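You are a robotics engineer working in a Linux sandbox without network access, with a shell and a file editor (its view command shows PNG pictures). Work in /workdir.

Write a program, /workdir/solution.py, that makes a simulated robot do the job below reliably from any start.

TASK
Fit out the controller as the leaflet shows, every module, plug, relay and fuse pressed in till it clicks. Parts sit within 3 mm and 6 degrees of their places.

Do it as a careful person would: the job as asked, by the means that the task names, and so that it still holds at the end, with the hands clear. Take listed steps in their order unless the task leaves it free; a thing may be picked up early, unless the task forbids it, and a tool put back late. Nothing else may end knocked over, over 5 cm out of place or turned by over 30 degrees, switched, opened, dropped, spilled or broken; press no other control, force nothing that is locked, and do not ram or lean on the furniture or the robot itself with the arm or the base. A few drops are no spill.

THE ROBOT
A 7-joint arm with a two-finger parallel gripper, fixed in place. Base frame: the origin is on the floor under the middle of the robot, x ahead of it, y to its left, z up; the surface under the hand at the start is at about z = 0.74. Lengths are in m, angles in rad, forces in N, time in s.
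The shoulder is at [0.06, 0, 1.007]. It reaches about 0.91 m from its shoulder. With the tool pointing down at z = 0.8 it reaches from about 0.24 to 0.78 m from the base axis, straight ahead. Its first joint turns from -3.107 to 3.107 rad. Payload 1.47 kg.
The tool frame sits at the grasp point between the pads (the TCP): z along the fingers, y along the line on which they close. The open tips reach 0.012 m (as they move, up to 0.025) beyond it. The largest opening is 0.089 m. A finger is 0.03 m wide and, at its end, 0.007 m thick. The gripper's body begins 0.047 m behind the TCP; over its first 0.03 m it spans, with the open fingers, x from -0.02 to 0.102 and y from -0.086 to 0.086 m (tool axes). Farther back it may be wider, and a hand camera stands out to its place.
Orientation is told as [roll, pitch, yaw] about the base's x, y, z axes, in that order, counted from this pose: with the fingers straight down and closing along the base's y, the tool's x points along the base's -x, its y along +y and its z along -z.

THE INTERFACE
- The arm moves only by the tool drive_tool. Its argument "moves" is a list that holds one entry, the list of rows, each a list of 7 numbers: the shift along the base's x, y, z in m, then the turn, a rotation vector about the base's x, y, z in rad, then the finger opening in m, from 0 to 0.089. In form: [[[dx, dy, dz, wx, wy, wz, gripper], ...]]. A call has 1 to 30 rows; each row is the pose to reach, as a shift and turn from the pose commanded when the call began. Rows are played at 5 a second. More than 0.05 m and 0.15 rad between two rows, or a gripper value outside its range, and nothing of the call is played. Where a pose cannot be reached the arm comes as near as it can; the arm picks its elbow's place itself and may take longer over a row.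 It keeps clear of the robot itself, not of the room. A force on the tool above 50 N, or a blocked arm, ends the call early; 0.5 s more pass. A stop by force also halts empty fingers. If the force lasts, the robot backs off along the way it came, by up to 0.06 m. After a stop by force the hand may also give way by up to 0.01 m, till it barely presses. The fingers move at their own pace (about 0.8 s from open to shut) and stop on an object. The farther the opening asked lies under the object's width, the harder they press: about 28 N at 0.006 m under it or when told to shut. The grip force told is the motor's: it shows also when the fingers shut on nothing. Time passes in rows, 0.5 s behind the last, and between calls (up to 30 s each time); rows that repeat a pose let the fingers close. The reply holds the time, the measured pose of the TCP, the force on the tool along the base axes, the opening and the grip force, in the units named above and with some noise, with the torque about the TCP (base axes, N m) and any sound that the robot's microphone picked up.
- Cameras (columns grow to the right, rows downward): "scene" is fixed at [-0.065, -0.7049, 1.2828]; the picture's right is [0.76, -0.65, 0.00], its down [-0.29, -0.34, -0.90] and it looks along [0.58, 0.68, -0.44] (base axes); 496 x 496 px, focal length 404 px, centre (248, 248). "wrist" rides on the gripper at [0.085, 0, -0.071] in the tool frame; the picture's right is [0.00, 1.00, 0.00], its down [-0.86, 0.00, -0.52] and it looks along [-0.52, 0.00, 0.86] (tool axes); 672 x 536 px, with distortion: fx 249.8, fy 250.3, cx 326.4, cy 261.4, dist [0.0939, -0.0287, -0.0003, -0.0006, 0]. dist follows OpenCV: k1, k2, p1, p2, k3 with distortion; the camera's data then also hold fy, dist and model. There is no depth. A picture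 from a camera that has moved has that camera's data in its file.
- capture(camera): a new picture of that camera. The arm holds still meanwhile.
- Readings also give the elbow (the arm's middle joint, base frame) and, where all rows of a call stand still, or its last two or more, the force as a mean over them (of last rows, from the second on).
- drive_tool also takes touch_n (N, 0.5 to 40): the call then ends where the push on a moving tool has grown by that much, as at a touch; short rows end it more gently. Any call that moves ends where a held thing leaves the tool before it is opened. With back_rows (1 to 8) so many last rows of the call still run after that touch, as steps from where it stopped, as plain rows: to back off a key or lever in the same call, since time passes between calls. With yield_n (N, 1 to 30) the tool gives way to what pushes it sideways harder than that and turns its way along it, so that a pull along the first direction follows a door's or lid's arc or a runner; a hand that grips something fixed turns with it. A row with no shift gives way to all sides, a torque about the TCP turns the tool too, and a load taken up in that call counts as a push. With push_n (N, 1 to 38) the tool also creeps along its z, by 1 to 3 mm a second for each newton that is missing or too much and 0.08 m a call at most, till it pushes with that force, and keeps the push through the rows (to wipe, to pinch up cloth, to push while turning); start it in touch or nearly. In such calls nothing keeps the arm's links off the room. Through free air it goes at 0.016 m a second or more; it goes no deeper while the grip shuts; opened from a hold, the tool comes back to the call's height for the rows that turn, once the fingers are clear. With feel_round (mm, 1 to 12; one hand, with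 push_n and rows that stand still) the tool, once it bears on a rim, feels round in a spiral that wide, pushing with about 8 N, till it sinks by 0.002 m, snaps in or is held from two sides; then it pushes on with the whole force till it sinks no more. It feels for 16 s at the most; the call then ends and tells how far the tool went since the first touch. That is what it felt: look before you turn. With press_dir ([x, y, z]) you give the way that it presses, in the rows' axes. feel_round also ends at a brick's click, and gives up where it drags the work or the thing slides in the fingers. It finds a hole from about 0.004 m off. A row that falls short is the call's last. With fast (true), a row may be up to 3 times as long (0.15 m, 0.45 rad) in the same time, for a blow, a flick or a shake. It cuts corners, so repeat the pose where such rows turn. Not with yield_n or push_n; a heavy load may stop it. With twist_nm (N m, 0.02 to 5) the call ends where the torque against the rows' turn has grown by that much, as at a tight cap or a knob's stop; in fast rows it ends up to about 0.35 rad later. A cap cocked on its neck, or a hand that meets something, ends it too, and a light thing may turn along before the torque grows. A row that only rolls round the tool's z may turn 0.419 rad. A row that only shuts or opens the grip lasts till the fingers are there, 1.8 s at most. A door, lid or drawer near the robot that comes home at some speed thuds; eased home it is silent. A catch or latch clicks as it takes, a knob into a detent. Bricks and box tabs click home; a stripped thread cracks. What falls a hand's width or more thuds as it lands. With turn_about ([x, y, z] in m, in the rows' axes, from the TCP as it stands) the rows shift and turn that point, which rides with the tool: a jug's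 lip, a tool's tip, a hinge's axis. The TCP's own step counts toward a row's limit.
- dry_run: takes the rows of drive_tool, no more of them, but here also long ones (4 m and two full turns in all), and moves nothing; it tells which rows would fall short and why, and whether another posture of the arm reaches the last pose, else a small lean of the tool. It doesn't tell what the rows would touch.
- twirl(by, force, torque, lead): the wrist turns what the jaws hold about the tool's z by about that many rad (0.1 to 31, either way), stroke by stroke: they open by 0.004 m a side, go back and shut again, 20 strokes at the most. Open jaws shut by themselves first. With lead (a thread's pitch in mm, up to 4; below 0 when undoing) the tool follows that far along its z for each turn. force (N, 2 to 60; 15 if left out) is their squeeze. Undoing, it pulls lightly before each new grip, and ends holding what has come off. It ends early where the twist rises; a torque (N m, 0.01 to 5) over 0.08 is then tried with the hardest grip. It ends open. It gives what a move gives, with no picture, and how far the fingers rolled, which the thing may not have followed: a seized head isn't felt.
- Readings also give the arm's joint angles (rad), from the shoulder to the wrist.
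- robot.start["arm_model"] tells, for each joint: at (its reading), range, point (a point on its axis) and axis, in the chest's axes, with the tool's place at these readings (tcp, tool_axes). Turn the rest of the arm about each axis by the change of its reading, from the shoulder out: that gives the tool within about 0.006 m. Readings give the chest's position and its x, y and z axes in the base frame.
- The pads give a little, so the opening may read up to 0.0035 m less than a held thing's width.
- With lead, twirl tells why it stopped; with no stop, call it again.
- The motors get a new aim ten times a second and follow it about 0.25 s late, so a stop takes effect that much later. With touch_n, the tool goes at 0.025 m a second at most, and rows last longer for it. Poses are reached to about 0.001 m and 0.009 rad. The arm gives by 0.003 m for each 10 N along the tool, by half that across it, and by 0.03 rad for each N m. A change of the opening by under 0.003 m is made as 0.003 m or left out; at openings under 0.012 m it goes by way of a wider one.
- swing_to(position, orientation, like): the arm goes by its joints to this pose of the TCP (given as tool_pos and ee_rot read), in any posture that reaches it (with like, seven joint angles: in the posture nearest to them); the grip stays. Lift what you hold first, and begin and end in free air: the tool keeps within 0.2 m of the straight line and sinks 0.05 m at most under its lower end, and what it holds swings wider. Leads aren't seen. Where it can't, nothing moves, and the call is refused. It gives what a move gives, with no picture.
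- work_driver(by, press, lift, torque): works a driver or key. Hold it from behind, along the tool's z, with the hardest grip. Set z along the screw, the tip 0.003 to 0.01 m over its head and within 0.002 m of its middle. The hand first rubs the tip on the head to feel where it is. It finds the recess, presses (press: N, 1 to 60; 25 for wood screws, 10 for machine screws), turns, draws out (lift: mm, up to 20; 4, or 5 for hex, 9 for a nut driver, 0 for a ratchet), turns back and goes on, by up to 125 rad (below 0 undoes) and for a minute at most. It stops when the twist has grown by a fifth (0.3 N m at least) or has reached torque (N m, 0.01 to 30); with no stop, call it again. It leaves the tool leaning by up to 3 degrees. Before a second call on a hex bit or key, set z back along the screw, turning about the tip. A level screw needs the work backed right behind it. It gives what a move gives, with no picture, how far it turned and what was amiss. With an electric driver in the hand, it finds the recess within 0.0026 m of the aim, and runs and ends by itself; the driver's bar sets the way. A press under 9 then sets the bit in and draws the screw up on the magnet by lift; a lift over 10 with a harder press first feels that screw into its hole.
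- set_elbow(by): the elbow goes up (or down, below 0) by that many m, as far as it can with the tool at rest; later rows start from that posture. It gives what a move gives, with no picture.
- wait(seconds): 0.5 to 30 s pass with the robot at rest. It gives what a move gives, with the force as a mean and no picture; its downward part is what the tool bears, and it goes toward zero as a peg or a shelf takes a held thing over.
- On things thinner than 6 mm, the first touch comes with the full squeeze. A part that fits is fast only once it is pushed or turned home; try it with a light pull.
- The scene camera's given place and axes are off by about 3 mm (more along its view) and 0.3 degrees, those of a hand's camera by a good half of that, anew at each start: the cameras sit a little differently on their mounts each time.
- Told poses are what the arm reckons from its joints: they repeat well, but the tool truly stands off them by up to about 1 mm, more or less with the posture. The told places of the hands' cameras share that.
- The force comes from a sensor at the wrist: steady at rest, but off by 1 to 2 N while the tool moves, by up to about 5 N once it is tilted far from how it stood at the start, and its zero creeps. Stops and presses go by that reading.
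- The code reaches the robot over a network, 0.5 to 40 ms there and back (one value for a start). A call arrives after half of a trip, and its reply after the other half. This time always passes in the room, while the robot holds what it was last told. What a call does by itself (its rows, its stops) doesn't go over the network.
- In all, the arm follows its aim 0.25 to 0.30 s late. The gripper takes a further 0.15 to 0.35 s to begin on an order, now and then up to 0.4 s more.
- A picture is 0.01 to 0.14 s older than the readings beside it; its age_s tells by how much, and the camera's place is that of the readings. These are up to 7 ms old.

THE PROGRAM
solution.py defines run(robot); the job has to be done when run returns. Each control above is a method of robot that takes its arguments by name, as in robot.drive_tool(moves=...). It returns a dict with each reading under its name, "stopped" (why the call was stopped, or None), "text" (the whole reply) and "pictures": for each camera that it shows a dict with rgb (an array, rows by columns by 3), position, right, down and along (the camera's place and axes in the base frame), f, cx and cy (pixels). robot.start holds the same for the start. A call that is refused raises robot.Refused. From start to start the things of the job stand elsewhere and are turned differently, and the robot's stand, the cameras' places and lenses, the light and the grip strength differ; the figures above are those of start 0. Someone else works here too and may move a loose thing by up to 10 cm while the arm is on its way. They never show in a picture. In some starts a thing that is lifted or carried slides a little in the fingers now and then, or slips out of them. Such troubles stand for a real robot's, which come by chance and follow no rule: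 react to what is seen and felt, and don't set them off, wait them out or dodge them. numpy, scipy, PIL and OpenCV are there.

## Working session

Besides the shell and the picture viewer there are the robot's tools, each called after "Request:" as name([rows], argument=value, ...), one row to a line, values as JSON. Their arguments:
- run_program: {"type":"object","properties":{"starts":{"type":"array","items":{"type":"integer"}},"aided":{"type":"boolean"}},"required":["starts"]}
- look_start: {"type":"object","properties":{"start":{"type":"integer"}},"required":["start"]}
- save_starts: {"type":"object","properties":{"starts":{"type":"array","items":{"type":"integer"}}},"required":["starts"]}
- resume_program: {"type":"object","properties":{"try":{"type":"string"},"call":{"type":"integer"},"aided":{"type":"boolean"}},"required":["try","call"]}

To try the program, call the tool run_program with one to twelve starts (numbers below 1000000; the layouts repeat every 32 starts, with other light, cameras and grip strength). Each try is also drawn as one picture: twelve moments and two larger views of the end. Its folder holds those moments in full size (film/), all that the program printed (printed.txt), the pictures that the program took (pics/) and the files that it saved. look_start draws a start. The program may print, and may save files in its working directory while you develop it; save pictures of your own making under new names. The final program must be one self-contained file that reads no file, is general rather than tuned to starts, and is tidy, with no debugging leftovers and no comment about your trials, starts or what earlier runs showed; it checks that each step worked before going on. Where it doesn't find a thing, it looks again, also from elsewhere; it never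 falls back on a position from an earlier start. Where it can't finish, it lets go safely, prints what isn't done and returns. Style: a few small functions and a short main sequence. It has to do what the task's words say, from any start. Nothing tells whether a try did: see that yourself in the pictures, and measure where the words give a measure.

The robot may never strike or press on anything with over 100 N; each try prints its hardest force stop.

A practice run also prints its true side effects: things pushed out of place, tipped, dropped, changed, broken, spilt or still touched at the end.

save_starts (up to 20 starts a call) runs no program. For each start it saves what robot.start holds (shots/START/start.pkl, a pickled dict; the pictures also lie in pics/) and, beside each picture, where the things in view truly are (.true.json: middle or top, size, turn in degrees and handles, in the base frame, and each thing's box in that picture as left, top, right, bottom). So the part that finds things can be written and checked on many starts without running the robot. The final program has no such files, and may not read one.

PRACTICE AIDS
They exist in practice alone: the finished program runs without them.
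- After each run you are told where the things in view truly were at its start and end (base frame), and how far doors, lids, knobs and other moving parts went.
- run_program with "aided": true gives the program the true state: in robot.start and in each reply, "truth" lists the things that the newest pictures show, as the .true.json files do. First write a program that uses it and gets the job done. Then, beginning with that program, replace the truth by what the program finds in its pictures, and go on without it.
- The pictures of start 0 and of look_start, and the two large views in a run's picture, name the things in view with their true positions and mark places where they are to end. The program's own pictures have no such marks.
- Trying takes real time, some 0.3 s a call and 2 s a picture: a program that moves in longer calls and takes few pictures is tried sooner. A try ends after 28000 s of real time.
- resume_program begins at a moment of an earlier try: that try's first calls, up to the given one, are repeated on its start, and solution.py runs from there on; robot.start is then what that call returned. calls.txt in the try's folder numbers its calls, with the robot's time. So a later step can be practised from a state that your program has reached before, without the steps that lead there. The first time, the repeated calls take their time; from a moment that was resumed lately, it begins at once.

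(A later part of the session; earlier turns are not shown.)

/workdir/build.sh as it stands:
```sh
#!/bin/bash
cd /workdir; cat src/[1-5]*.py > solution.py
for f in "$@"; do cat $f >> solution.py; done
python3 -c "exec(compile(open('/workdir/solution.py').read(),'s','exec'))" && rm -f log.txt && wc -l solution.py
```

```bash
cd /workdir && cat src/40_plan.py src/45_cell.py src/50_main.py
```

```text
# ---------------------------------------------------------------- planning

Grips = namedtuple("Grips", "tools costs offsets")
Move = namedtuple("Move", "grip axis breadth goal")
Station = namedtuple("Station", "above pose joints")
PLAY = 0.0045
MARGIN = 0.014
WAYS_OUT = [(0, 0), (0.02, 0), (0.04, 0), (0.06, 0), (0.085, 0), (0.11, 0), (0.15, 0), (0.2, 0),
            (0.055, 0.04), (0.055, 0.08), (0.055, 0.13), (0, 0.04), (0, 0.1)]
SKEWS = np.vstack([np.outer((0, 1, -1, 2, -2, 3, -3), UP), [(0, -1, 0), (1, 0, 0), (-1, 0, 0)]]) * 0.2
HUBS = [(0.45, 0.21), (0.55, 0.21), (0.42, 0.3)]


def gripping_boxes(breadth, width):
    """The room that the hand needs to open round a breadth and to shut to a width."""
    return hand_boxes(min(OPEN, breadth + 2 * PLAY)) + finger_boxes(width)[:2]


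@lru_cache(6)
def grip_table(kind, axis):
    """Tool poses, in the part's frame, that hold it firmly with the fingers closing along an axis."""
    width = kind.size[axis]
    side, angle, deep, across = grid((-1, 1), np.arange(72) * np.pi / 36,
                                     np.r_[-32:-15:4, -14:9:2] * MM, np.arange(-24, 25, 4) * MM).T
    closing = np.outer(side, np.eye(3)[axis])
    along = np.outer(np.cos(angle), np.eye(3)[axis - 1]) + np.outer(np.sin(angle), np.eye(3)[axis - 2])
    axes = np.stack([np.cross(closing, along), closing, along], -1)
    tools = pose(along * (deep - tip_length(width))[:, None] + axes[..., 0] * across[:, None], axes)
    pad = grid(np.arange(-13.5, 14, 3), [0], -np.arange(1.5, 36, 3)) * MM + UP * tip_length(width)
    count, total = np.zeros(len(tools)), np.zeros((len(tools), 3))
    for point in pad:
        places = tools[:, :3, :3] @ point + tools[:, :3, 3]
        touching = (np.abs(places) < kind.size / 2 - 0.5 * MM).all(1)
        count, total = count + touching, total + places * touching[:, None]
    area, middle = 9 * count, total / np.maximum(count, 1)[:, None]
    offsets = np.linalg.norm(middle[:, :2], axis=1)
    costs = -np.log(area + 1) + 60 * offsets + 15 * np.abs(across) + 0.8 * (axis != 1)
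    keep = np.flatnonzero((area > 3 * kind.size.max() / MM) & (length(middle) < 0.028))
    keep = keep[clearance(tools[keep], PALM, kind.bulk, 0.008) > 0.007]
    if kind.extras:
        keep = keep[clearance(tools[keep], finger_boxes(width + 2 * PLAY), kind.extras, 0.005) > 0.0035]
    return Grips(tools[keep], costs[keep], offsets[keep])


def usable_grips(kind, axis, places, pushing):
    """The grips along an axis that the arm can reach at all places, and their costs."""
    grips, costs, offsets = grip_table(kind, axis)
    keep = np.flatnonzero(offsets < (0.003 if pushing else 1))
    for place in places:
        keep = keep[grips[keep, :3, 2] @ place[2, :3] < -0.42]
    grips, costs = grips[keep], costs[keep]
    for place in places:
        tools = place @ grips
        far = np.maximum(stretch(tools), stretch(raised(tools, 0.06)))
        costs = costs + 1.5 * (1 + tools[:, 2, 2]) + 0.15 * twist(tools) ** 2 + 15 * np.maximum(far - 0.62, 0)
        costs[(far > REACH) | (np.abs(twist(tools)) > 2.8)] = np.inf
    order = np.argsort(costs)[:np.isfinite(costs).sum()]
    return grips[order], costs[order]


def best_grip(kind, start, goal, obstacles, kinematics, pushing=False, skew=(0, 0, 0)):
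    """The best move that takes a part from one pose to another in a single hold, or None."""
    found, askew = [], pose(axes=turn(skew @ start[:3, :3]))
    places, breadths = (start @ askew, goal @ askew), kind.size @ np.abs(askew[:3, :3])
    for axis in range(3):
        if max(abs(start[2, axis]), abs(goal[2, axis])) > 0.65 or breadths[axis] > OPEN - PLAY:
            continue
        grips, costs = usable_grips(kind, axis, places, pushing)
        hand = gripping_boxes(breadths[axis], kind.size[axis])
        for first in range(0, len(grips), 400):
            batch, cost = grips[first:first + 400], costs[first:first + 400]
            for place, height in itertools.product(places, (0, 0.02, 0.045)):
                room = clearance(raised(place @ batch, height), hand, obstacles, 0.005)
                batch, cost = batch[room > 0.0015], (cost + (height == 0) * 200 * (0.005 - room))[room > 0.0015]
            solved = (k for k in np.argsort(cost)[:6] if all(kinematics.solve(place @ batch[k]) is not None for place in places))
            best = next(solved, None)
            if best is not None:
                found.append((cost[best], Move(askew @ batch[best], axis, breadths[axis], goal)))
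                break
    return min(found, key=lambda entry: entry[0])[1] if found else None


def turns_needed(frame):
    """How many quarter turns would stand a part upright."""
    return int(round(np.arccos(np.clip(frame[2, 2], -1, 1)) / (np.pi / 2)))


def free_spots(obstacles):
    """A few places on the table with the most room around them, well within reach."""
    spots = grid(np.arange(0.38, 0.63, 0.02), np.arange(-0.46, 0.47, 0.02), [TABLE + 0.02])
    room = np.min([outside(spots, box) for box in obstacles if box is not ROOM[0]], 0)
    worth = np.minimum(room, 0.12) - 0.2 * np.abs(np.linalg.norm(spots[:, :2], axis=1) - 0.54)
    worth += RANDOM.uniform(0, 0.01, len(spots))
    chosen = []
    for _ in range(4):
        chosen.append(spots[worth.argmax()])
        worth[np.linalg.norm(spots - chosen[-1], axis=1) < 0.12] = -1
    return chosen


def plan_move(kind, start, seat, obstacles, kinematics):
    """The first move of the shortest series that brings a part to its seat, or None."""
    def first_move(frame, spare):
        if not spare:
            return best_grip(kind, frame, seat, obstacles, kinematics, True) if frame[2, 2] > 0.6 else None
        for k, rest in enumerate(rests):
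            if turns_needed(rest) < spare and rest[2, :3] @ frame[2, :3] > -0.5:
                move = best_grip(kind, frame, rest, obstacles, kinematics)
                if move and (k, spare) not in leads_on:
                    leads_on[k, spare] = bool(first_move(rest, spare - 1))
                if move and leads_on[k, spare]:
                    return move
        return None

    move, leads_on = first_move(start, 0), {}
    if move or not best_grip(kind, start, start, obstacles, kinematics):
        return move
    yaws, spots = sorted(np.arange(-5, 7) * np.pi / 6, key=abs), free_spots(obstacles)
    rests = [resting(kind, spot, turn(UP * (heading(spot) + yaw)) @ face)
             for face in FACES for yaw in yaws for spot in spots]
    rests = [rest for rest in rests if clearance(raised(rest, 0.02)[None], kind.bulk, obstacles)[0] > 0.015]
    return next(filter(None, (first_move(start, spare) for spare in (1, 2, 3))), None)


def plan_aside(kind, start, obstacles, kinematics):
    """A move that takes a part to a free spot, if need be with the fingers askew to it; or None."""
    upward = start[:3, np.abs(start[2, :3]).argmax()]
    level = Rotation.align_vectors([UP], [upward * np.sign(upward[2])])[0].as_matrix() @ start[:3, :3]
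    rests = [resting(kind, spot, turn(UP * (heading(spot) - heading(start[:3, 3]))) @ level) for spot in free_spots(obstacles)]
    sizes = [[Box(box.pose, np.maximum(box.half + margin * (box is not ROOM[0]), 0)) for box in obstacles]
             for margin in (4 * MM, 0, -2 * MM)]
    moves = (best_grip(kind, start, rest, boxes, kinematics, skew=skew * RANDOM.uniform(0.9, 1.1))
             for boxes in sizes for skew in SKEWS for rest in rests[:2])
    return next(filter(None, moves), None)


def plan_route(arm, goal, riding, obstacles, floor, detour):
    """The stations of the lowest clear way to above a goal, swinging over a floor; a detour takes a later choice."""
    kinematics, avoided = arm.kinematics, obstacles + [span((200, -900, 600), (1200, 900, floor / MM))]

    def clear(first, last):
        return clearance(kinematics.sweep(first.joints, last.joints), riding, avoided, MARGIN + MM).min() > MARGIN

    def stations(frame, like=None):
        rises, retreats = np.transpose(WAYS_OUT)
        aboves, back = raised(frame, rises[:, None]), UP - unit(frame[:3, 3] * (1, 1, 0))
        between, poses = (pose(np.outer(retreats * share, back)) @ aboves for share in (0.4, 1))
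        free = (clearance(between, riding, obstacles) > 2 * MM) & (clearance(poses, riding, avoided) > MARGIN + 2 * MM)
        free &= stretch(aboves) < max(REACH + 5 * MM, stretch(arm.tool) + MM)
        found = [Station(aboves[k], poses[k], kinematics.solve(poses[k], like)) for k in np.flatnonzero(free)]
        return [station for station in found if station.joints is not None]

    def hub(share, radius, height):
        bearing = (1 - share) * heading(arm.tool[:3, 3]) + share * heading(goal[:3, 3])
        frame = pose((radius * np.cos(bearing), radius * np.sin(bearing), TABLE + height), attitude(bearing, 0.15))
        return Station(frame, frame, kinematics.solve(frame))

    starts, ends = stations(arm.tool, arm.joints), stations(goal)
    pairs = sorted(itertools.product(starts, ends), key=lambda pair: pair[0].pose[2, 3] + pair[1].pose[2, 3])
    for pair in pairs[:0 if detour else 30]:
        if clear(*pair):
            return pair
    for shares, place in list(itertools.product(([0.5], [0, 1]), HUBS))[2 * max(detour - 1, 0):]:
        hubs = [hub(share, *place) for share in shares]
        first = next((start for start in starts if clear(start, hubs[0])), None)
        last = next((end for end in ends if clear(hubs[-1], end)), None)
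        if first and last:
            return first, *hubs, last
    raise Trouble("there is no clear way")


# ---------------------------------------------------------------- what is known of the table

Hold = namedtuple("Hold", "part move held view")
SURE, DOUBTFUL, LOST, MISSING, HELD, SEATED = "sure", "doubtful", "lost", "missing", "held", "seated"
HINT = 0.18
EVERYWHERE = grid(np.arange(0.25, 0.93, 0.006), np.arange(-0.61, 0.6, 0.006), TABLE + np.array([0.012, 0.03, 0.05, 0.085]))
SURVEY = [(0.72, 0.2), (0.68, 0.38), (0.56, 0.4), (0.4, 0.36), (0.42, 0.15),
          (0.42, -0.17), (0.4, -0.38), (0.56, -0.42), (0.68, -0.42), (0.72, -0.24)]


class Part:
    """One part of the kit: its last known pose, how far that can be trusted, and how it has fared."""

    def __init__(self, kind):
        self.kind, self.pose, self.state, self.misses, self.fallen = kind, None, MISSING, 0, False


class Cell:
    """The arm, its camera and all that stands on the table."""

    def __init__(self, robot):
        self.robot, self.arm = robot, Arm(robot)
        self.eye = Eye(robot.start["pictures"]["wrist"], self.arm.tool)
        self.parts = [Part(kind) for kind in ORDER for _ in kind.seats]
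        self.board, self.board_boxes, self.leaflet_boxes, self.hold = None, [], [], None

    def among(self, *states):
        return [part for part in self.parts if part.state in states]

    def solids(self, *skipped):
        return [box for part in self.among(SURE, DOUBTFUL, SEATED) if part not in skipped
                for box in placed(part.pose, part.kind.bulk)]

    def obstacles(self, *skipped):
        return ROOM + self.board_boxes + self.leaflet_boxes + self.solids(*skipped)

    def match(self, part, views):
        return Match(part.kind, views, self.solids(part), self.board_boxes, self.leaflet_boxes)

    def check(self, arrived=True):
        """Make sure that a move arrived and that the hand still has what it had."""
        if self.hold and self.arm.gap < self.hold.part.kind.size[self.hold.move.axis] - 0.005:
            part, self.hold = self.hold.part, None
            part.pose, part.state, part.fallen = self.arm.tool, LOST, True
            raise Trouble("it slipped out of the fingers")
        if not arrived:
            raise Trouble("the hand did not get where it should")

    def travel(self, goal, opening=None, floor=TABLE):
        """Go to a tool pose, or to the lowest clear one above it, and change the opening on the way."""
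        arm, hold = self.arm, self.hold
        riding = hand_boxes(arm.gap) + (placed(hold.held, hold.part.kind.bulk) if hold else hand_boxes(opening))
        for detour in range(4):
            first, *others = plan_route(arm, goal, riding, self.obstacles(), floor, detour)
            for frame in (first.above, first.pose):
                self.check(apart(arm.tool, frame)[0] < 2 * MM or arm.drive(frame))
            if not hold and opening != arm.opening:
                arm.set_fingers(opening)
            try:
                for station in others:
                    self.check(arm.swing(station.pose, station.joints))
            except self.robot.Refused:
                continue
            arm.rest()
            return self.check(apart(arm.tool, station.above)[0] < 0.02 or arm.drive(station.above))
        raise Trouble("there is no clear way")

    def look(self):
        return View(self.eye, self.robot.capture(camera="wrist")["pictures"]["wrist"], self.arm.gap)

    def views_from(self, stands):
        """Pictures from those of some (camera place, yaw, pitch) that the arm can reach."""
        floor = TABLE + (0.13 if self.among(LOST) else 0.075)
        for place, yaw, pitch in stands:
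            try:
                self.travel(pose(place, attitude(yaw, pitch)) @ pose(-CAMERA), OPEN, floor)
            except Trouble:
                continue
            yield self.look()

    def views_round(self, spot, distance):
        """Three pictures of a spot from different sides."""
        ways = [(heading(spot) + yaw, pitch) for yaw, pitch in
                [(-0.9, 0.7), (0, -0.2), (0.9, 0.7), (0, 0.1), (0, 0.6), (-0.4, 0.9), (0.4, 0.9), (0, 1.1)]]
        stands = [(spot - distance * attitude(yaw, pitch - 0.28)[:, 2], yaw, pitch) for yaw, pitch in ways]
        return list(itertools.islice(self.views_from(stands), 3))

    def find_fixtures(self):
        """Find the leaflet and the board, and calibrate the camera on the board's contacts."""
        for y in (0, 0.1, -0.1):
            views = list(self.views_from([((0.57, y, 1.08), 0, 0.85), ((0.58, y, 1.06), 0, 0.3)]))
            self.eye.table = np.median(views[-1].image[views[-1].open * views[-1].on_table > 0.99], 0)
            board_worth, board = find_board(views[-1])
            leaflet_worth, leaflet = find_leaflet(views, board)
            if board_worth > 0.7 and leaflet_worth > 0.4:
                break
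        else:
            raise Trouble("the controller and its leaflet are not to be seen")
        self.leaflet_boxes = placed(leaflet, LEAFLET)
        stands = [(apply(board, np.array([(x, y, 0.195)]))[0], heading(board[:3, 0]) + yaw, 0.25) for x, y, yaw in
                  [(0.02, -0.09, 0), (0, -0.13, -0.7), (0, -0.02, 0.7), (0, 0.02, -0.7), (0, 0.13, 0.7), (-0.02, 0.09, 0)]]
        self.board = calibrate(self.eye, list(self.views_from(stands)), board)
        self.board_boxes = placed(self.board, BOARD)

    def confirm(self, part, views):
        """Bring a part's pose up to date from pictures, or note that it is no longer there."""
        match = self.match(part, views)
        match.focus(part.pose[:3, 3])
        if match.used and match.colours(part.pose[None])[0, 1] > 0.55 * len(match.used):
            frame = match.refine(part.pose)
            if match.quality(frame).sum() < 0.45:
                part.state = LOST
            else:
                part.pose = frame

    def review(self, views, spot, radius):
        """Check the loose parts round a spot against some pictures."""
        for part in self.among(SURE, DOUBTFUL):
            if length((part.pose[:3, 3] - spot)[:2]) < radius:
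                self.confirm(part, views)

    def search(self, part, views, region, guess=None):
        """Take a part to be where some pictures show it best; tell how well they do."""
        worth, frame = find_part(self.match(part, views), region, guess)
        if worth > HINT:
            expected = self.board if guess is None else guess
            part.pose = max(frame @ part.kind.twins, key=lambda twin: (twin * expected).sum(0)[:3] @ (1, 0, 3))
        part.state = DOUBTFUL if worth > 0.32 else MISSING
        return worth

    def survey(self):
        """Look over the whole table for the parts whose places are not known."""
        spots = np.array(SURVEY) + RANDOM.uniform(-0.02, 0.02, (len(SURVEY), 2))
        views = list(self.views_from([((x, y, 1.02), np.arctan2(y, x), 0.35) for x, y in spots]))
        if len(views) < 4:
            raise Trouble("the camera cannot be brought over the table")
        worth, leaflet = find_leaflet(views, self.board)
        if worth > 0.8:
            self.leaflet_boxes = placed(leaflet, LEAFLET)
        self.review(views, np.zeros(3), np.inf)
        for part in self.among(LOST, MISSING):
            worth = self.search(part, views, EVERYWHERE)
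            if worth > 0.5 and part.pose[2, 2] > 0.999:
                part.state = SURE
            elif worth > HINT and part.state is MISSING:
                part.state = LOST

    def examine(self, part):
        """Look for a part where it was last, from high up if it is lost and from close by otherwise."""
        doubtful = part.state is DOUBTFUL
        distance, radius = (0.19, 0.05) if doubtful else (0.3, 0.26)
        spot = part.pose[:3, 3] if doubtful else np.r_[part.pose[:2, 3], TABLE + 0.02]
        views, part.state = self.views_round(spot, distance), MISSING
        if views:
            self.search(part, views, EVERYWHERE[length((EVERYWHERE - spot)[:, :2]) < radius], part.pose if doubtful else None)
        if doubtful and part.state is DOUBTFUL:
            part.state = SURE
        self.review(views, spot, radius)

    def locate(self, kind):
        """The loose parts of a kind, once their places are sure and all else has been looked for."""
        wanted, surveys = [part for part in self.parts if part.kind is kind], 0
        for _ in range(40):
            unclear = self.among(LOST) + [part for part in wanted if part.state is DOUBTFUL]
            sure = [part for part in wanted if part.state is SURE]
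            if unclear:
                self.examine(unclear[0])
            elif sure and (surveys or not self.among(MISSING)):
                return sure
            elif surveys < 2:
                surveys += 1
                self.survey()
            else:
                break
        raise Trouble("it is nowhere to be seen")


# ---------------------------------------------------------------- the job

def make_room(cell, part, depth=2):
    """A part and its move to a free spot: the part itself, or else a neighbour that is in its way; or None."""
    kinematics, loose = cell.arm.kinematics, cell.among(SURE, DOUBTFUL)
    move = plan_aside(part.kind, part.pose, cell.obstacles(part), kinematics)
    if move:
        return part, move
    move = depth and plan_aside(part.kind, part.pose, cell.obstacles(*loose), kinematics)
    hand = placed(part.pose @ move.grip, hand_boxes(move.breadth + 2 * PLAY)) if move else []
    blockers = [other for other in loose if other is not part and clearance(other.pose[None], other.kind.bulk, hand)[0] < PLAY]
    return next(filter(None, (make_room(cell, other, depth - 1) for other in blockers)), None)


def choose(cell, kind, seat):
    """The part to take next and its move: towards the seat, or else to make room."""
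    parts = sorted(cell.locate(kind), key=lambda part: length(part.pose[:3, 3] - seat[:3, 3]))
    for part in parts:
        move = part.misses < 2 and plan_move(kind, part.pose, seat, cell.obstacles(part), cell.arm.kinematics)
        if move:
            return part, move
    choice = make_room(cell, parts[0])
    if choice is None:
        parts[0].state = DOUBTFUL
        raise Trouble("the hand has no room to take it")
    return choice


def pick(cell, part, move):
    """Take a part with the planned grip, looking at it before and after."""
    arm, planned, width = cell.arm, part.pose, part.kind.size[move.axis]
    cell.travel(raised(planned @ move.grip, 0.07), min(OPEN, move.breadth + 2 * PLAY))
    cell.review([cell.look()], planned[:3, 3], 0.13)
    if cell.among(LOST) or apart(part.pose, planned)[0] > 0.004:
        raise Trouble("things are not where they were")
    tool, part.state, part.misses = part.pose @ move.grip, LOST, part.misses + 1
    cell.check(arm.drive(raised(tool, 0.05), touch_n=6))
    cell.check(arm.drive(tool, touch_n=6) or apart(arm.tool, tool)[0] < 0.008)
    arm.set_fingers(0)
    view, askew = cell.look(), move.breadth > width + MM
    held = inverse(arm.tool) @ part.pose if askew else find_held(cell.match(part, [view]), part.pose, move.axis)
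    if held is None or not width - 0.004 < arm.gap < move.breadth + 0.002:
        arm.set_fingers(move.breadth + 2 * PLAY)
        raise Trouble("the fingers did not shut on it squarely")
    cell.hold, part.state, part.misses = Hold(part, move, held, view), HELD, 0


def measure_hold(cell):
    """Where the part now sits in the hand."""
    part, move, held, before = cell.hold
    held = follow_slide(part.kind, held, move.axis, before, cell.look())
    cell.check()
    return held


def carry(cell, goal, height):
    """Bring the held part to a height above a goal; returns the tool pose that puts it at the goal."""
    cell.travel(raised(goal, height) @ inverse(cell.hold.held))
    tool = goal @ inverse(measure_hold(cell))
    cell.arm.drive(raised(tool, height), touch_n=5)
    cell.check()
    return tool


def release(cell, frame, state):
    """Let go of the held part, which is at a pose, and rise from it."""
    (part, move, _, _), cell.hold = cell.hold, None
    part.pose, part.state = frame, state
    cell.arm.set_fingers(move.breadth + 2 * PLAY)
    cell.arm.drive(raised(cell.arm.tool, 0.055))


def set_down(cell, rest):
    """Stand the held part on the table."""
    tool = carry(cell, rest, 0.012)
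    cell.arm.touch(raised(tool, -4 * MM))
    cell.check()
    release(cell, rest, DOUBTFUL)


def press_on(cell, spot, opening):
    """Press down with the fingertips until the surface under them is as low as a spot; tell whether it is."""
    arm, tool = cell.arm, spot @ pose(UP * tip_length(opening), attitude(0, 0))
    for _ in range(3):
        cell.travel(raised(tool, 0.02), opening)
        arm.touch(raised(tool, -3 * MM))
        arm.press(slant=0.42)
        excess = arm.tool[2, 3] - tool[2, 3]
        arm.drive(raised(arm.tool, 0.04))
        if -2 * MM < excess < 3 * MM:
            return True
    return False


def press_flat(cell, part):
    """Press a part that has snapped in flat; after a plug also the rear of the module that it may have tilted."""
    opening, top = (0.012, 0.035) if part.kind in MODULES else (0, part.kind.size[2] / 2)
    spots = [(0, 0, top), (0.041, 0, -top)] if part.kind in PLUGS else [(0, 0, top)]
    if not all(press_on(cell, part.pose @ pose(spot), opening) for spot in spots):
        part.state = DOUBTFUL
        raise Trouble("it does not sit flat")


def insert(cell, seat):
    """Feel the held part into its socket and push it until it snaps."""
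    arm, part, snaps = cell.arm, cell.hold.part, cell.arm.snaps
    for allowance in np.linspace(2, 4.5, 6) * MM:
        tool = carry(cell, seat, part.kind.depth + 4 * MM)
        arm.touch(tool)
        cell.check()
        if arm.tool[2, 3] < tool[2, 3] + part.kind.depth + allowance:
            arm.press(feel_round=5)
        if arm.snaps > snaps:
            return release(cell, seat, SEATED)
        arm.drive(raised(arm.tool, 0.03))
    set_down(cell, part.pose)
    if part.kind is KEY and part.fallen:  # The key looks the same upside down.
        part.pose = part.pose @ HALF_TURNS[2]
    raise Trouble("it does not snap home")


def let_go(cell):
    """Put back what the hand still holds, and rise clear of the parts."""
    arm = cell.arm
    try:
        if cell.hold:
            set_down(cell, cell.hold.part.pose)
    except Trouble:
        if cell.hold:
            arm.touch(raised(arm.tool, TABLE - arm.tool[2, 3]))
            release(cell, arm.tool @ cell.hold.held, LOST)
    arm.drive(raised(arm.tool, np.clip(TABLE + 0.12 - arm.tool[2, 3], 0, 0.06)))


def fit(cell, kind, seat):
    """Bring a part of a kind into a seat, starting afresh whenever something goes wrong."""
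    for _ in range(14):
        try:
            part, move = choose(cell, kind, seat)
            pick(cell, part, move)
            if move.goal is seat:
                insert(cell, seat)
                press_flat(cell, part)
                return True
            set_down(cell, move.goal)
        except Trouble as trouble:
            print(f"{kind.name}: {trouble}")
            let_go(cell)
    return False


def run(robot):
    cell, steps = Cell(robot), [(kind, seat) for kind in ORDER for seat in kind.seats]
    try:
        cell.find_fixtures()
        while steps and fit(cell, steps[0][0], cell.board @ steps[0][1]):
            steps.pop(0)
        cell.travel(pose((0.45, 0, 1.0), attitude(0, 0)), OPEN)
    except Trouble as trouble:
        print(trouble)
    print("Not fitted: " + ", ".join(kind.name for kind, _ in steps) if steps else "All parts are fitted.")
```

```bash
cd /workdir && cat runs/026_start100/log.txt | cut -c1-220 | tail -70; cat hooks.py | head -120
```

```text
[647|413|p0]    reply ['taken']
[651|417|p1] UNSEATED green plug  ERR[ 2.9  2.  -0.9] dyaw-1 tilt2
[662|423|p1]    drive fell short [ 0.4 -0.2  5.4] [-0.2 -0.4 -0. ] [0.7 0.3 0.1] stopped in row 29: t
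[666|427|p1]   press {'slant': 0.42} snaps 0 went [-1.   0.4 -1.3] [2.  0.7 2.8]
[684|438|p2]    drive fell short [-0.1  0.7  4.2] [0.1 0.2 0. ] [0.2 0.6 1. ] stopped in row 30: t
[688|441|p2]   press {'slant': 0.42} snaps 0 went [ 0.1  0.  -0.1] [1.1 0.  2.9]
[699|446|p2]    drive fell short [-0.1 -0.5  4.3] [0.1 0.2 0.1] [0.3 0.5 1. ] stopped in row 29: t
[703|450|p2]   press {'slant': 0.42} snaps 0 went [-0.1  0.  -0.1] [ 1.5 -0.1  3.2]
[714|455|p2]    drive fell short [ 0.2 -1.2  4.3] [0.1 0.2 0. ] [0.2 0.7 1.1] stopped in row 29: t
[718|458|p2]   press {'slant': 0.42} snaps 0 went [-0.1  0.  -0.1] [ 1.6 -0.1  3. ]
[728|464|p2]    drive fell short [0.3 0.  4.2] [0.1 0.1 0.1] [0.4 0.4 0.9] stopped in row 29: t
[732|467|p2]   press {'slant': 0.42} snaps 0 went [-0.3 -0.1 -0.1] [2.4 1.2 3.1]
[742|472|p2]    drive fell short [-0.  -0.2  4.3] [0.1 0.1 0.1] [0.5 0.4 0.8] stopped in row 29: t
[745|476|p2]   press {'slant': 0.42} snaps 0 went [-0.1  0.1  0. ] [1.1 0.1 2.7]


# ================= dev hooks
import pickle, time, zlib
np.set_printoptions(precision=1, suppress=True, linewidth=200)
_NAMES={'grey power module':'power module','orange supply plug':'supply plug','black processor module':'processor module','purple memory key':'memory key','blue input module':'input module','blue terminal plug':'blue plug','red output module':'output module','red terminal plug':'red plug','yellow analogue module':'analogue module','yellow terminal plug':'yellow plug','green bus module':'bus module','green terminal plug':'green plug','plug-in relay':'relay'}
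class _D: told=set(); limit=2700; n=0; t0=time.time(); time=0; truth=None; cell=None; log=open('log.txt','w',buffering=1)
_print=print
def _log(*a): _print(f'[{_D.time:.0f}|{time.time()-_D.t0:.0f}|p{_D.n}]',*a,file=_D.log)
def print(*a): _log('PRINT',*a); _print(*a)
def _P(P): return 'None' if P is None else f'{P[:3,3]*1000} yaw{np.degrees(heading(P[:3,0])):.0f} up{np.round(P[2,:3],2).tolist()}'
def _err(kind,P):
    ts=[t for t in _D.truth or [] if _NAMES.get(t['name'])==kind.name]
    if not ts or P is None: return ''
    t=min(ts,key=lambda t:length(np.array(t['centre'])-P[:3,3]))
    c=(P@np.r_[0.0015*kind.keyed,0,0.0035*kind.keyed,1])[:3]
    return f" ERR{(c-t['centre'])*1000} dyaw{wrapped(heading(P[:3,0])-np.radians(t['yaw']+90))*57.3:.0f} tilt{t['tilt']}"
_note=Arm.note
def _note2(self,reply):
    _note(self,reply); _D.time=reply['time']; _D.reply=reply
    e=[l for l in reply['text'].split('\n') if l and not l.startswith(('time','tool_pos','ee_rot','force','torque','finger_gap','gripper_force','joint','elbow','chest')) and 'mean' not in l]
    e=[x for x in e if not any(w in x for w in ('as much as was asked','heard: snap','it sank and bears','since the first touch','stops so far'))]
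    if e and _D.time>0: _log('   reply',[x[:110] for x in e])
    if getattr(_D,'goal',None) is not None: _log('     ',(self.tool[:3,3]-_D.goal[:3,3])*1000,self.force,np.degrees(turn_between(_D.goal,self.tool)))
Arm.note=_note2
_press=Arm.press
def _press2(self,**k):
    s=self.snaps; t=self.tool; _press(self,**k); _log('  press',k,'snaps',self.snaps-s,'went',(self.tool-t)[:3,3]*1000,self.force)
Arm.press=_press2
_swing=Arm.swing
def _swing2(self,goal,joints):
    try: r=_swing(self,goal,joints)
    except self.robot.Refused as e: _log('   REFUSED',str(e)[:300],np.round(self.joints,2).tolist(),np.round(joints,2).tolist()); raise
    if not r or np.abs(self.joints-joints).max()>0.4: _log('   swing',r,np.round(self.joints-joints,2).tolist(),apart(self.tool,goal))
    return r
Arm.swing=_swing2
_drive=Arm.drive
def _drive2(self,goal,*a,**k):
    r=_drive(self,goal,*a,**k)
    if not r and getattr(_D,'goal',None) is None: _log('   drive fell short',(self.tool[:3,3]-goal[:3,3])*1000,np.degrees(turn_between(goal,self.tool)),self.force,str(self.stopped)[:20])
    return r
Arm.drive=_drive2
def _look(self):
    r=self.robot.capture(camera='wrist'); pic=r['pictures']['wrist']; _D.truth=r.get('truth'); _D.cell=self; _D.n+=1
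    pickle.dump(dict(pic={k:v for k,v in pic.items() if k!='rgb'},png=cv2.imencode('.png',pic['rgb'])[1],tool=self.arm.tool,gap=self.arm.gap,joints=self.arm.joints,truth=_D.truth,mount=self.eye.mount,to_tool=self.eye.to_tool,table=self.eye.table,board=self.board,leaflet=[tuple(b) for b in self.leaflet_boxes],parts=[(p.kind.name,p.pose,p.state) for p in self.parts],held=self.hold and self.hold.held),open(f'p{_D.n:03d}.pkl','wb'))
    for p in self.among(SEATED):
        ts=[t for t in _D.truth or [] if _NAMES.get(t['name'])==p.kind.name]
        if ts:
            d=min(length(np.array(t['centre'])-(p.pose@np.r_[0.0015*p.kind.keyed,0,0.0035*p.kind.keyed,1])[:3]) for t in ts)
            if d>0.0035 and (p.kind is not RELAY or d<0.025) and p.kind.name not in _D.told: _D.told.add(p.kind.name); _log('UNSEATED',p.kind.name,_err(p.kind,p.pose))
    if time.time()-_D.t0>_D.limit: raise RuntimeError('dev time limit')
    v=View(self.eye,pic,self.arm.gap); v.n=_D.n; return v
Cell.look=_look
def _wrap(owner,name,before=None,after=None):
    f=getattr(owner,name) if owner else globals()[name]
    def g(*a,**k):
        if before: before(*a,**k)
        r=f(*a,**k)
        if after: after(r,*a,**k)
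        return r
    setattr(owner,name,g) if owner else globals().__setitem__(name,g)
_wrap(None,'find_board',after=lambda r,*a:_log('board',round(r[0],2),_P(r[1])))
_wrap(None,'find_leaflet',after=lambda r,*a:_log('leaflet',round(r[0],2),_P(r[1])))
_wrap(None,'calibrate',after=lambda r,eye,*a:_log('calibrated',_P(r),eye.mount[:3,3]*1000))
_wrap(None,'find_part',after=lambda r,m,region,*a:_log(' find',m.kind.name,[v.n for v in m.views],'region',np.round(np.r_[region.mean(0)[:2],np.ptp(region[:,0])/2],3).tolist(),round(r[0],2),_P(r[1]),_err(m.kind,r[1])))
_wrap(Match,'refine',after=lambda r,m,f:_log('  refine',m.kind.name,np.round(m.quality(r),2).tolist(),'moved',(r-f)[:3,3]*1000,_err(m.kind,r),'DENIED' if m.quality(r).sum()<0.45 else ''))
_wrap(None,'choose',after=lambda r,cell,kind,seat:_log('MOVE',r[0].kind.name,'seat' if r[1].goal is seat else 'to '+_P(r[1].goal),'from',_P(r[0].pose),'axis',r[1].axis,'SKEW' if r[1].breadth>r[0].kind.size[r[1].axis]+MM else '',f'lean {np.degrees(np.arccos(min(1,-(r[0].pose@r[1].grip)[2,2]))):.0f} twist {twist(r[0].pose@r[1].grip):.1f} tip',(r[1].grip@np.r_[0,0,tip_length(r[0].kind.size[r[1].axis]),1])[:3]*1000))
_wrap(None,'follow_slide',after=lambda r,kind,held,axis,before,now:_log('  slide',1.0,(inverse(held)@r)[:3,3]*1000,np.degrees(turn_between(held,r)),_err(kind,now.tool@r)))
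_wrap(None,'find_held',after=lambda r,m,f,axis:_log('  held',None if r is None else ((m.views[0].tool@r-f)[:3,3]*1000,np.round(m.quality(m.views[0].tool@r),2).tolist(),_err(m.kind,m.views[0].tool@r))))
_wrap(None,'pick',after=lambda r,cell,*a:_log('  gripped',cell.arm.gap,_D.reply['gripper_force']))
_wrap(Cell,'examine',before=lambda cell,part:_log(' EXAMINE',part.kind.name,part.state))
_wrap(Cell,'survey',before=lambda cell:_log(' SURVEY'))
```

```bash
cd /workdir && rm -rf runs/*/pics; ./build.sh hooks.py && df -h /workdir | tail -1 && free -m | head -2
```

```text
1457 solution.py
/dev/vda        252G  4.5G   77G   6% /
               total        used        free      shared  buff/cache   available
Mem:            3987         382        3038          13         799        3604
```

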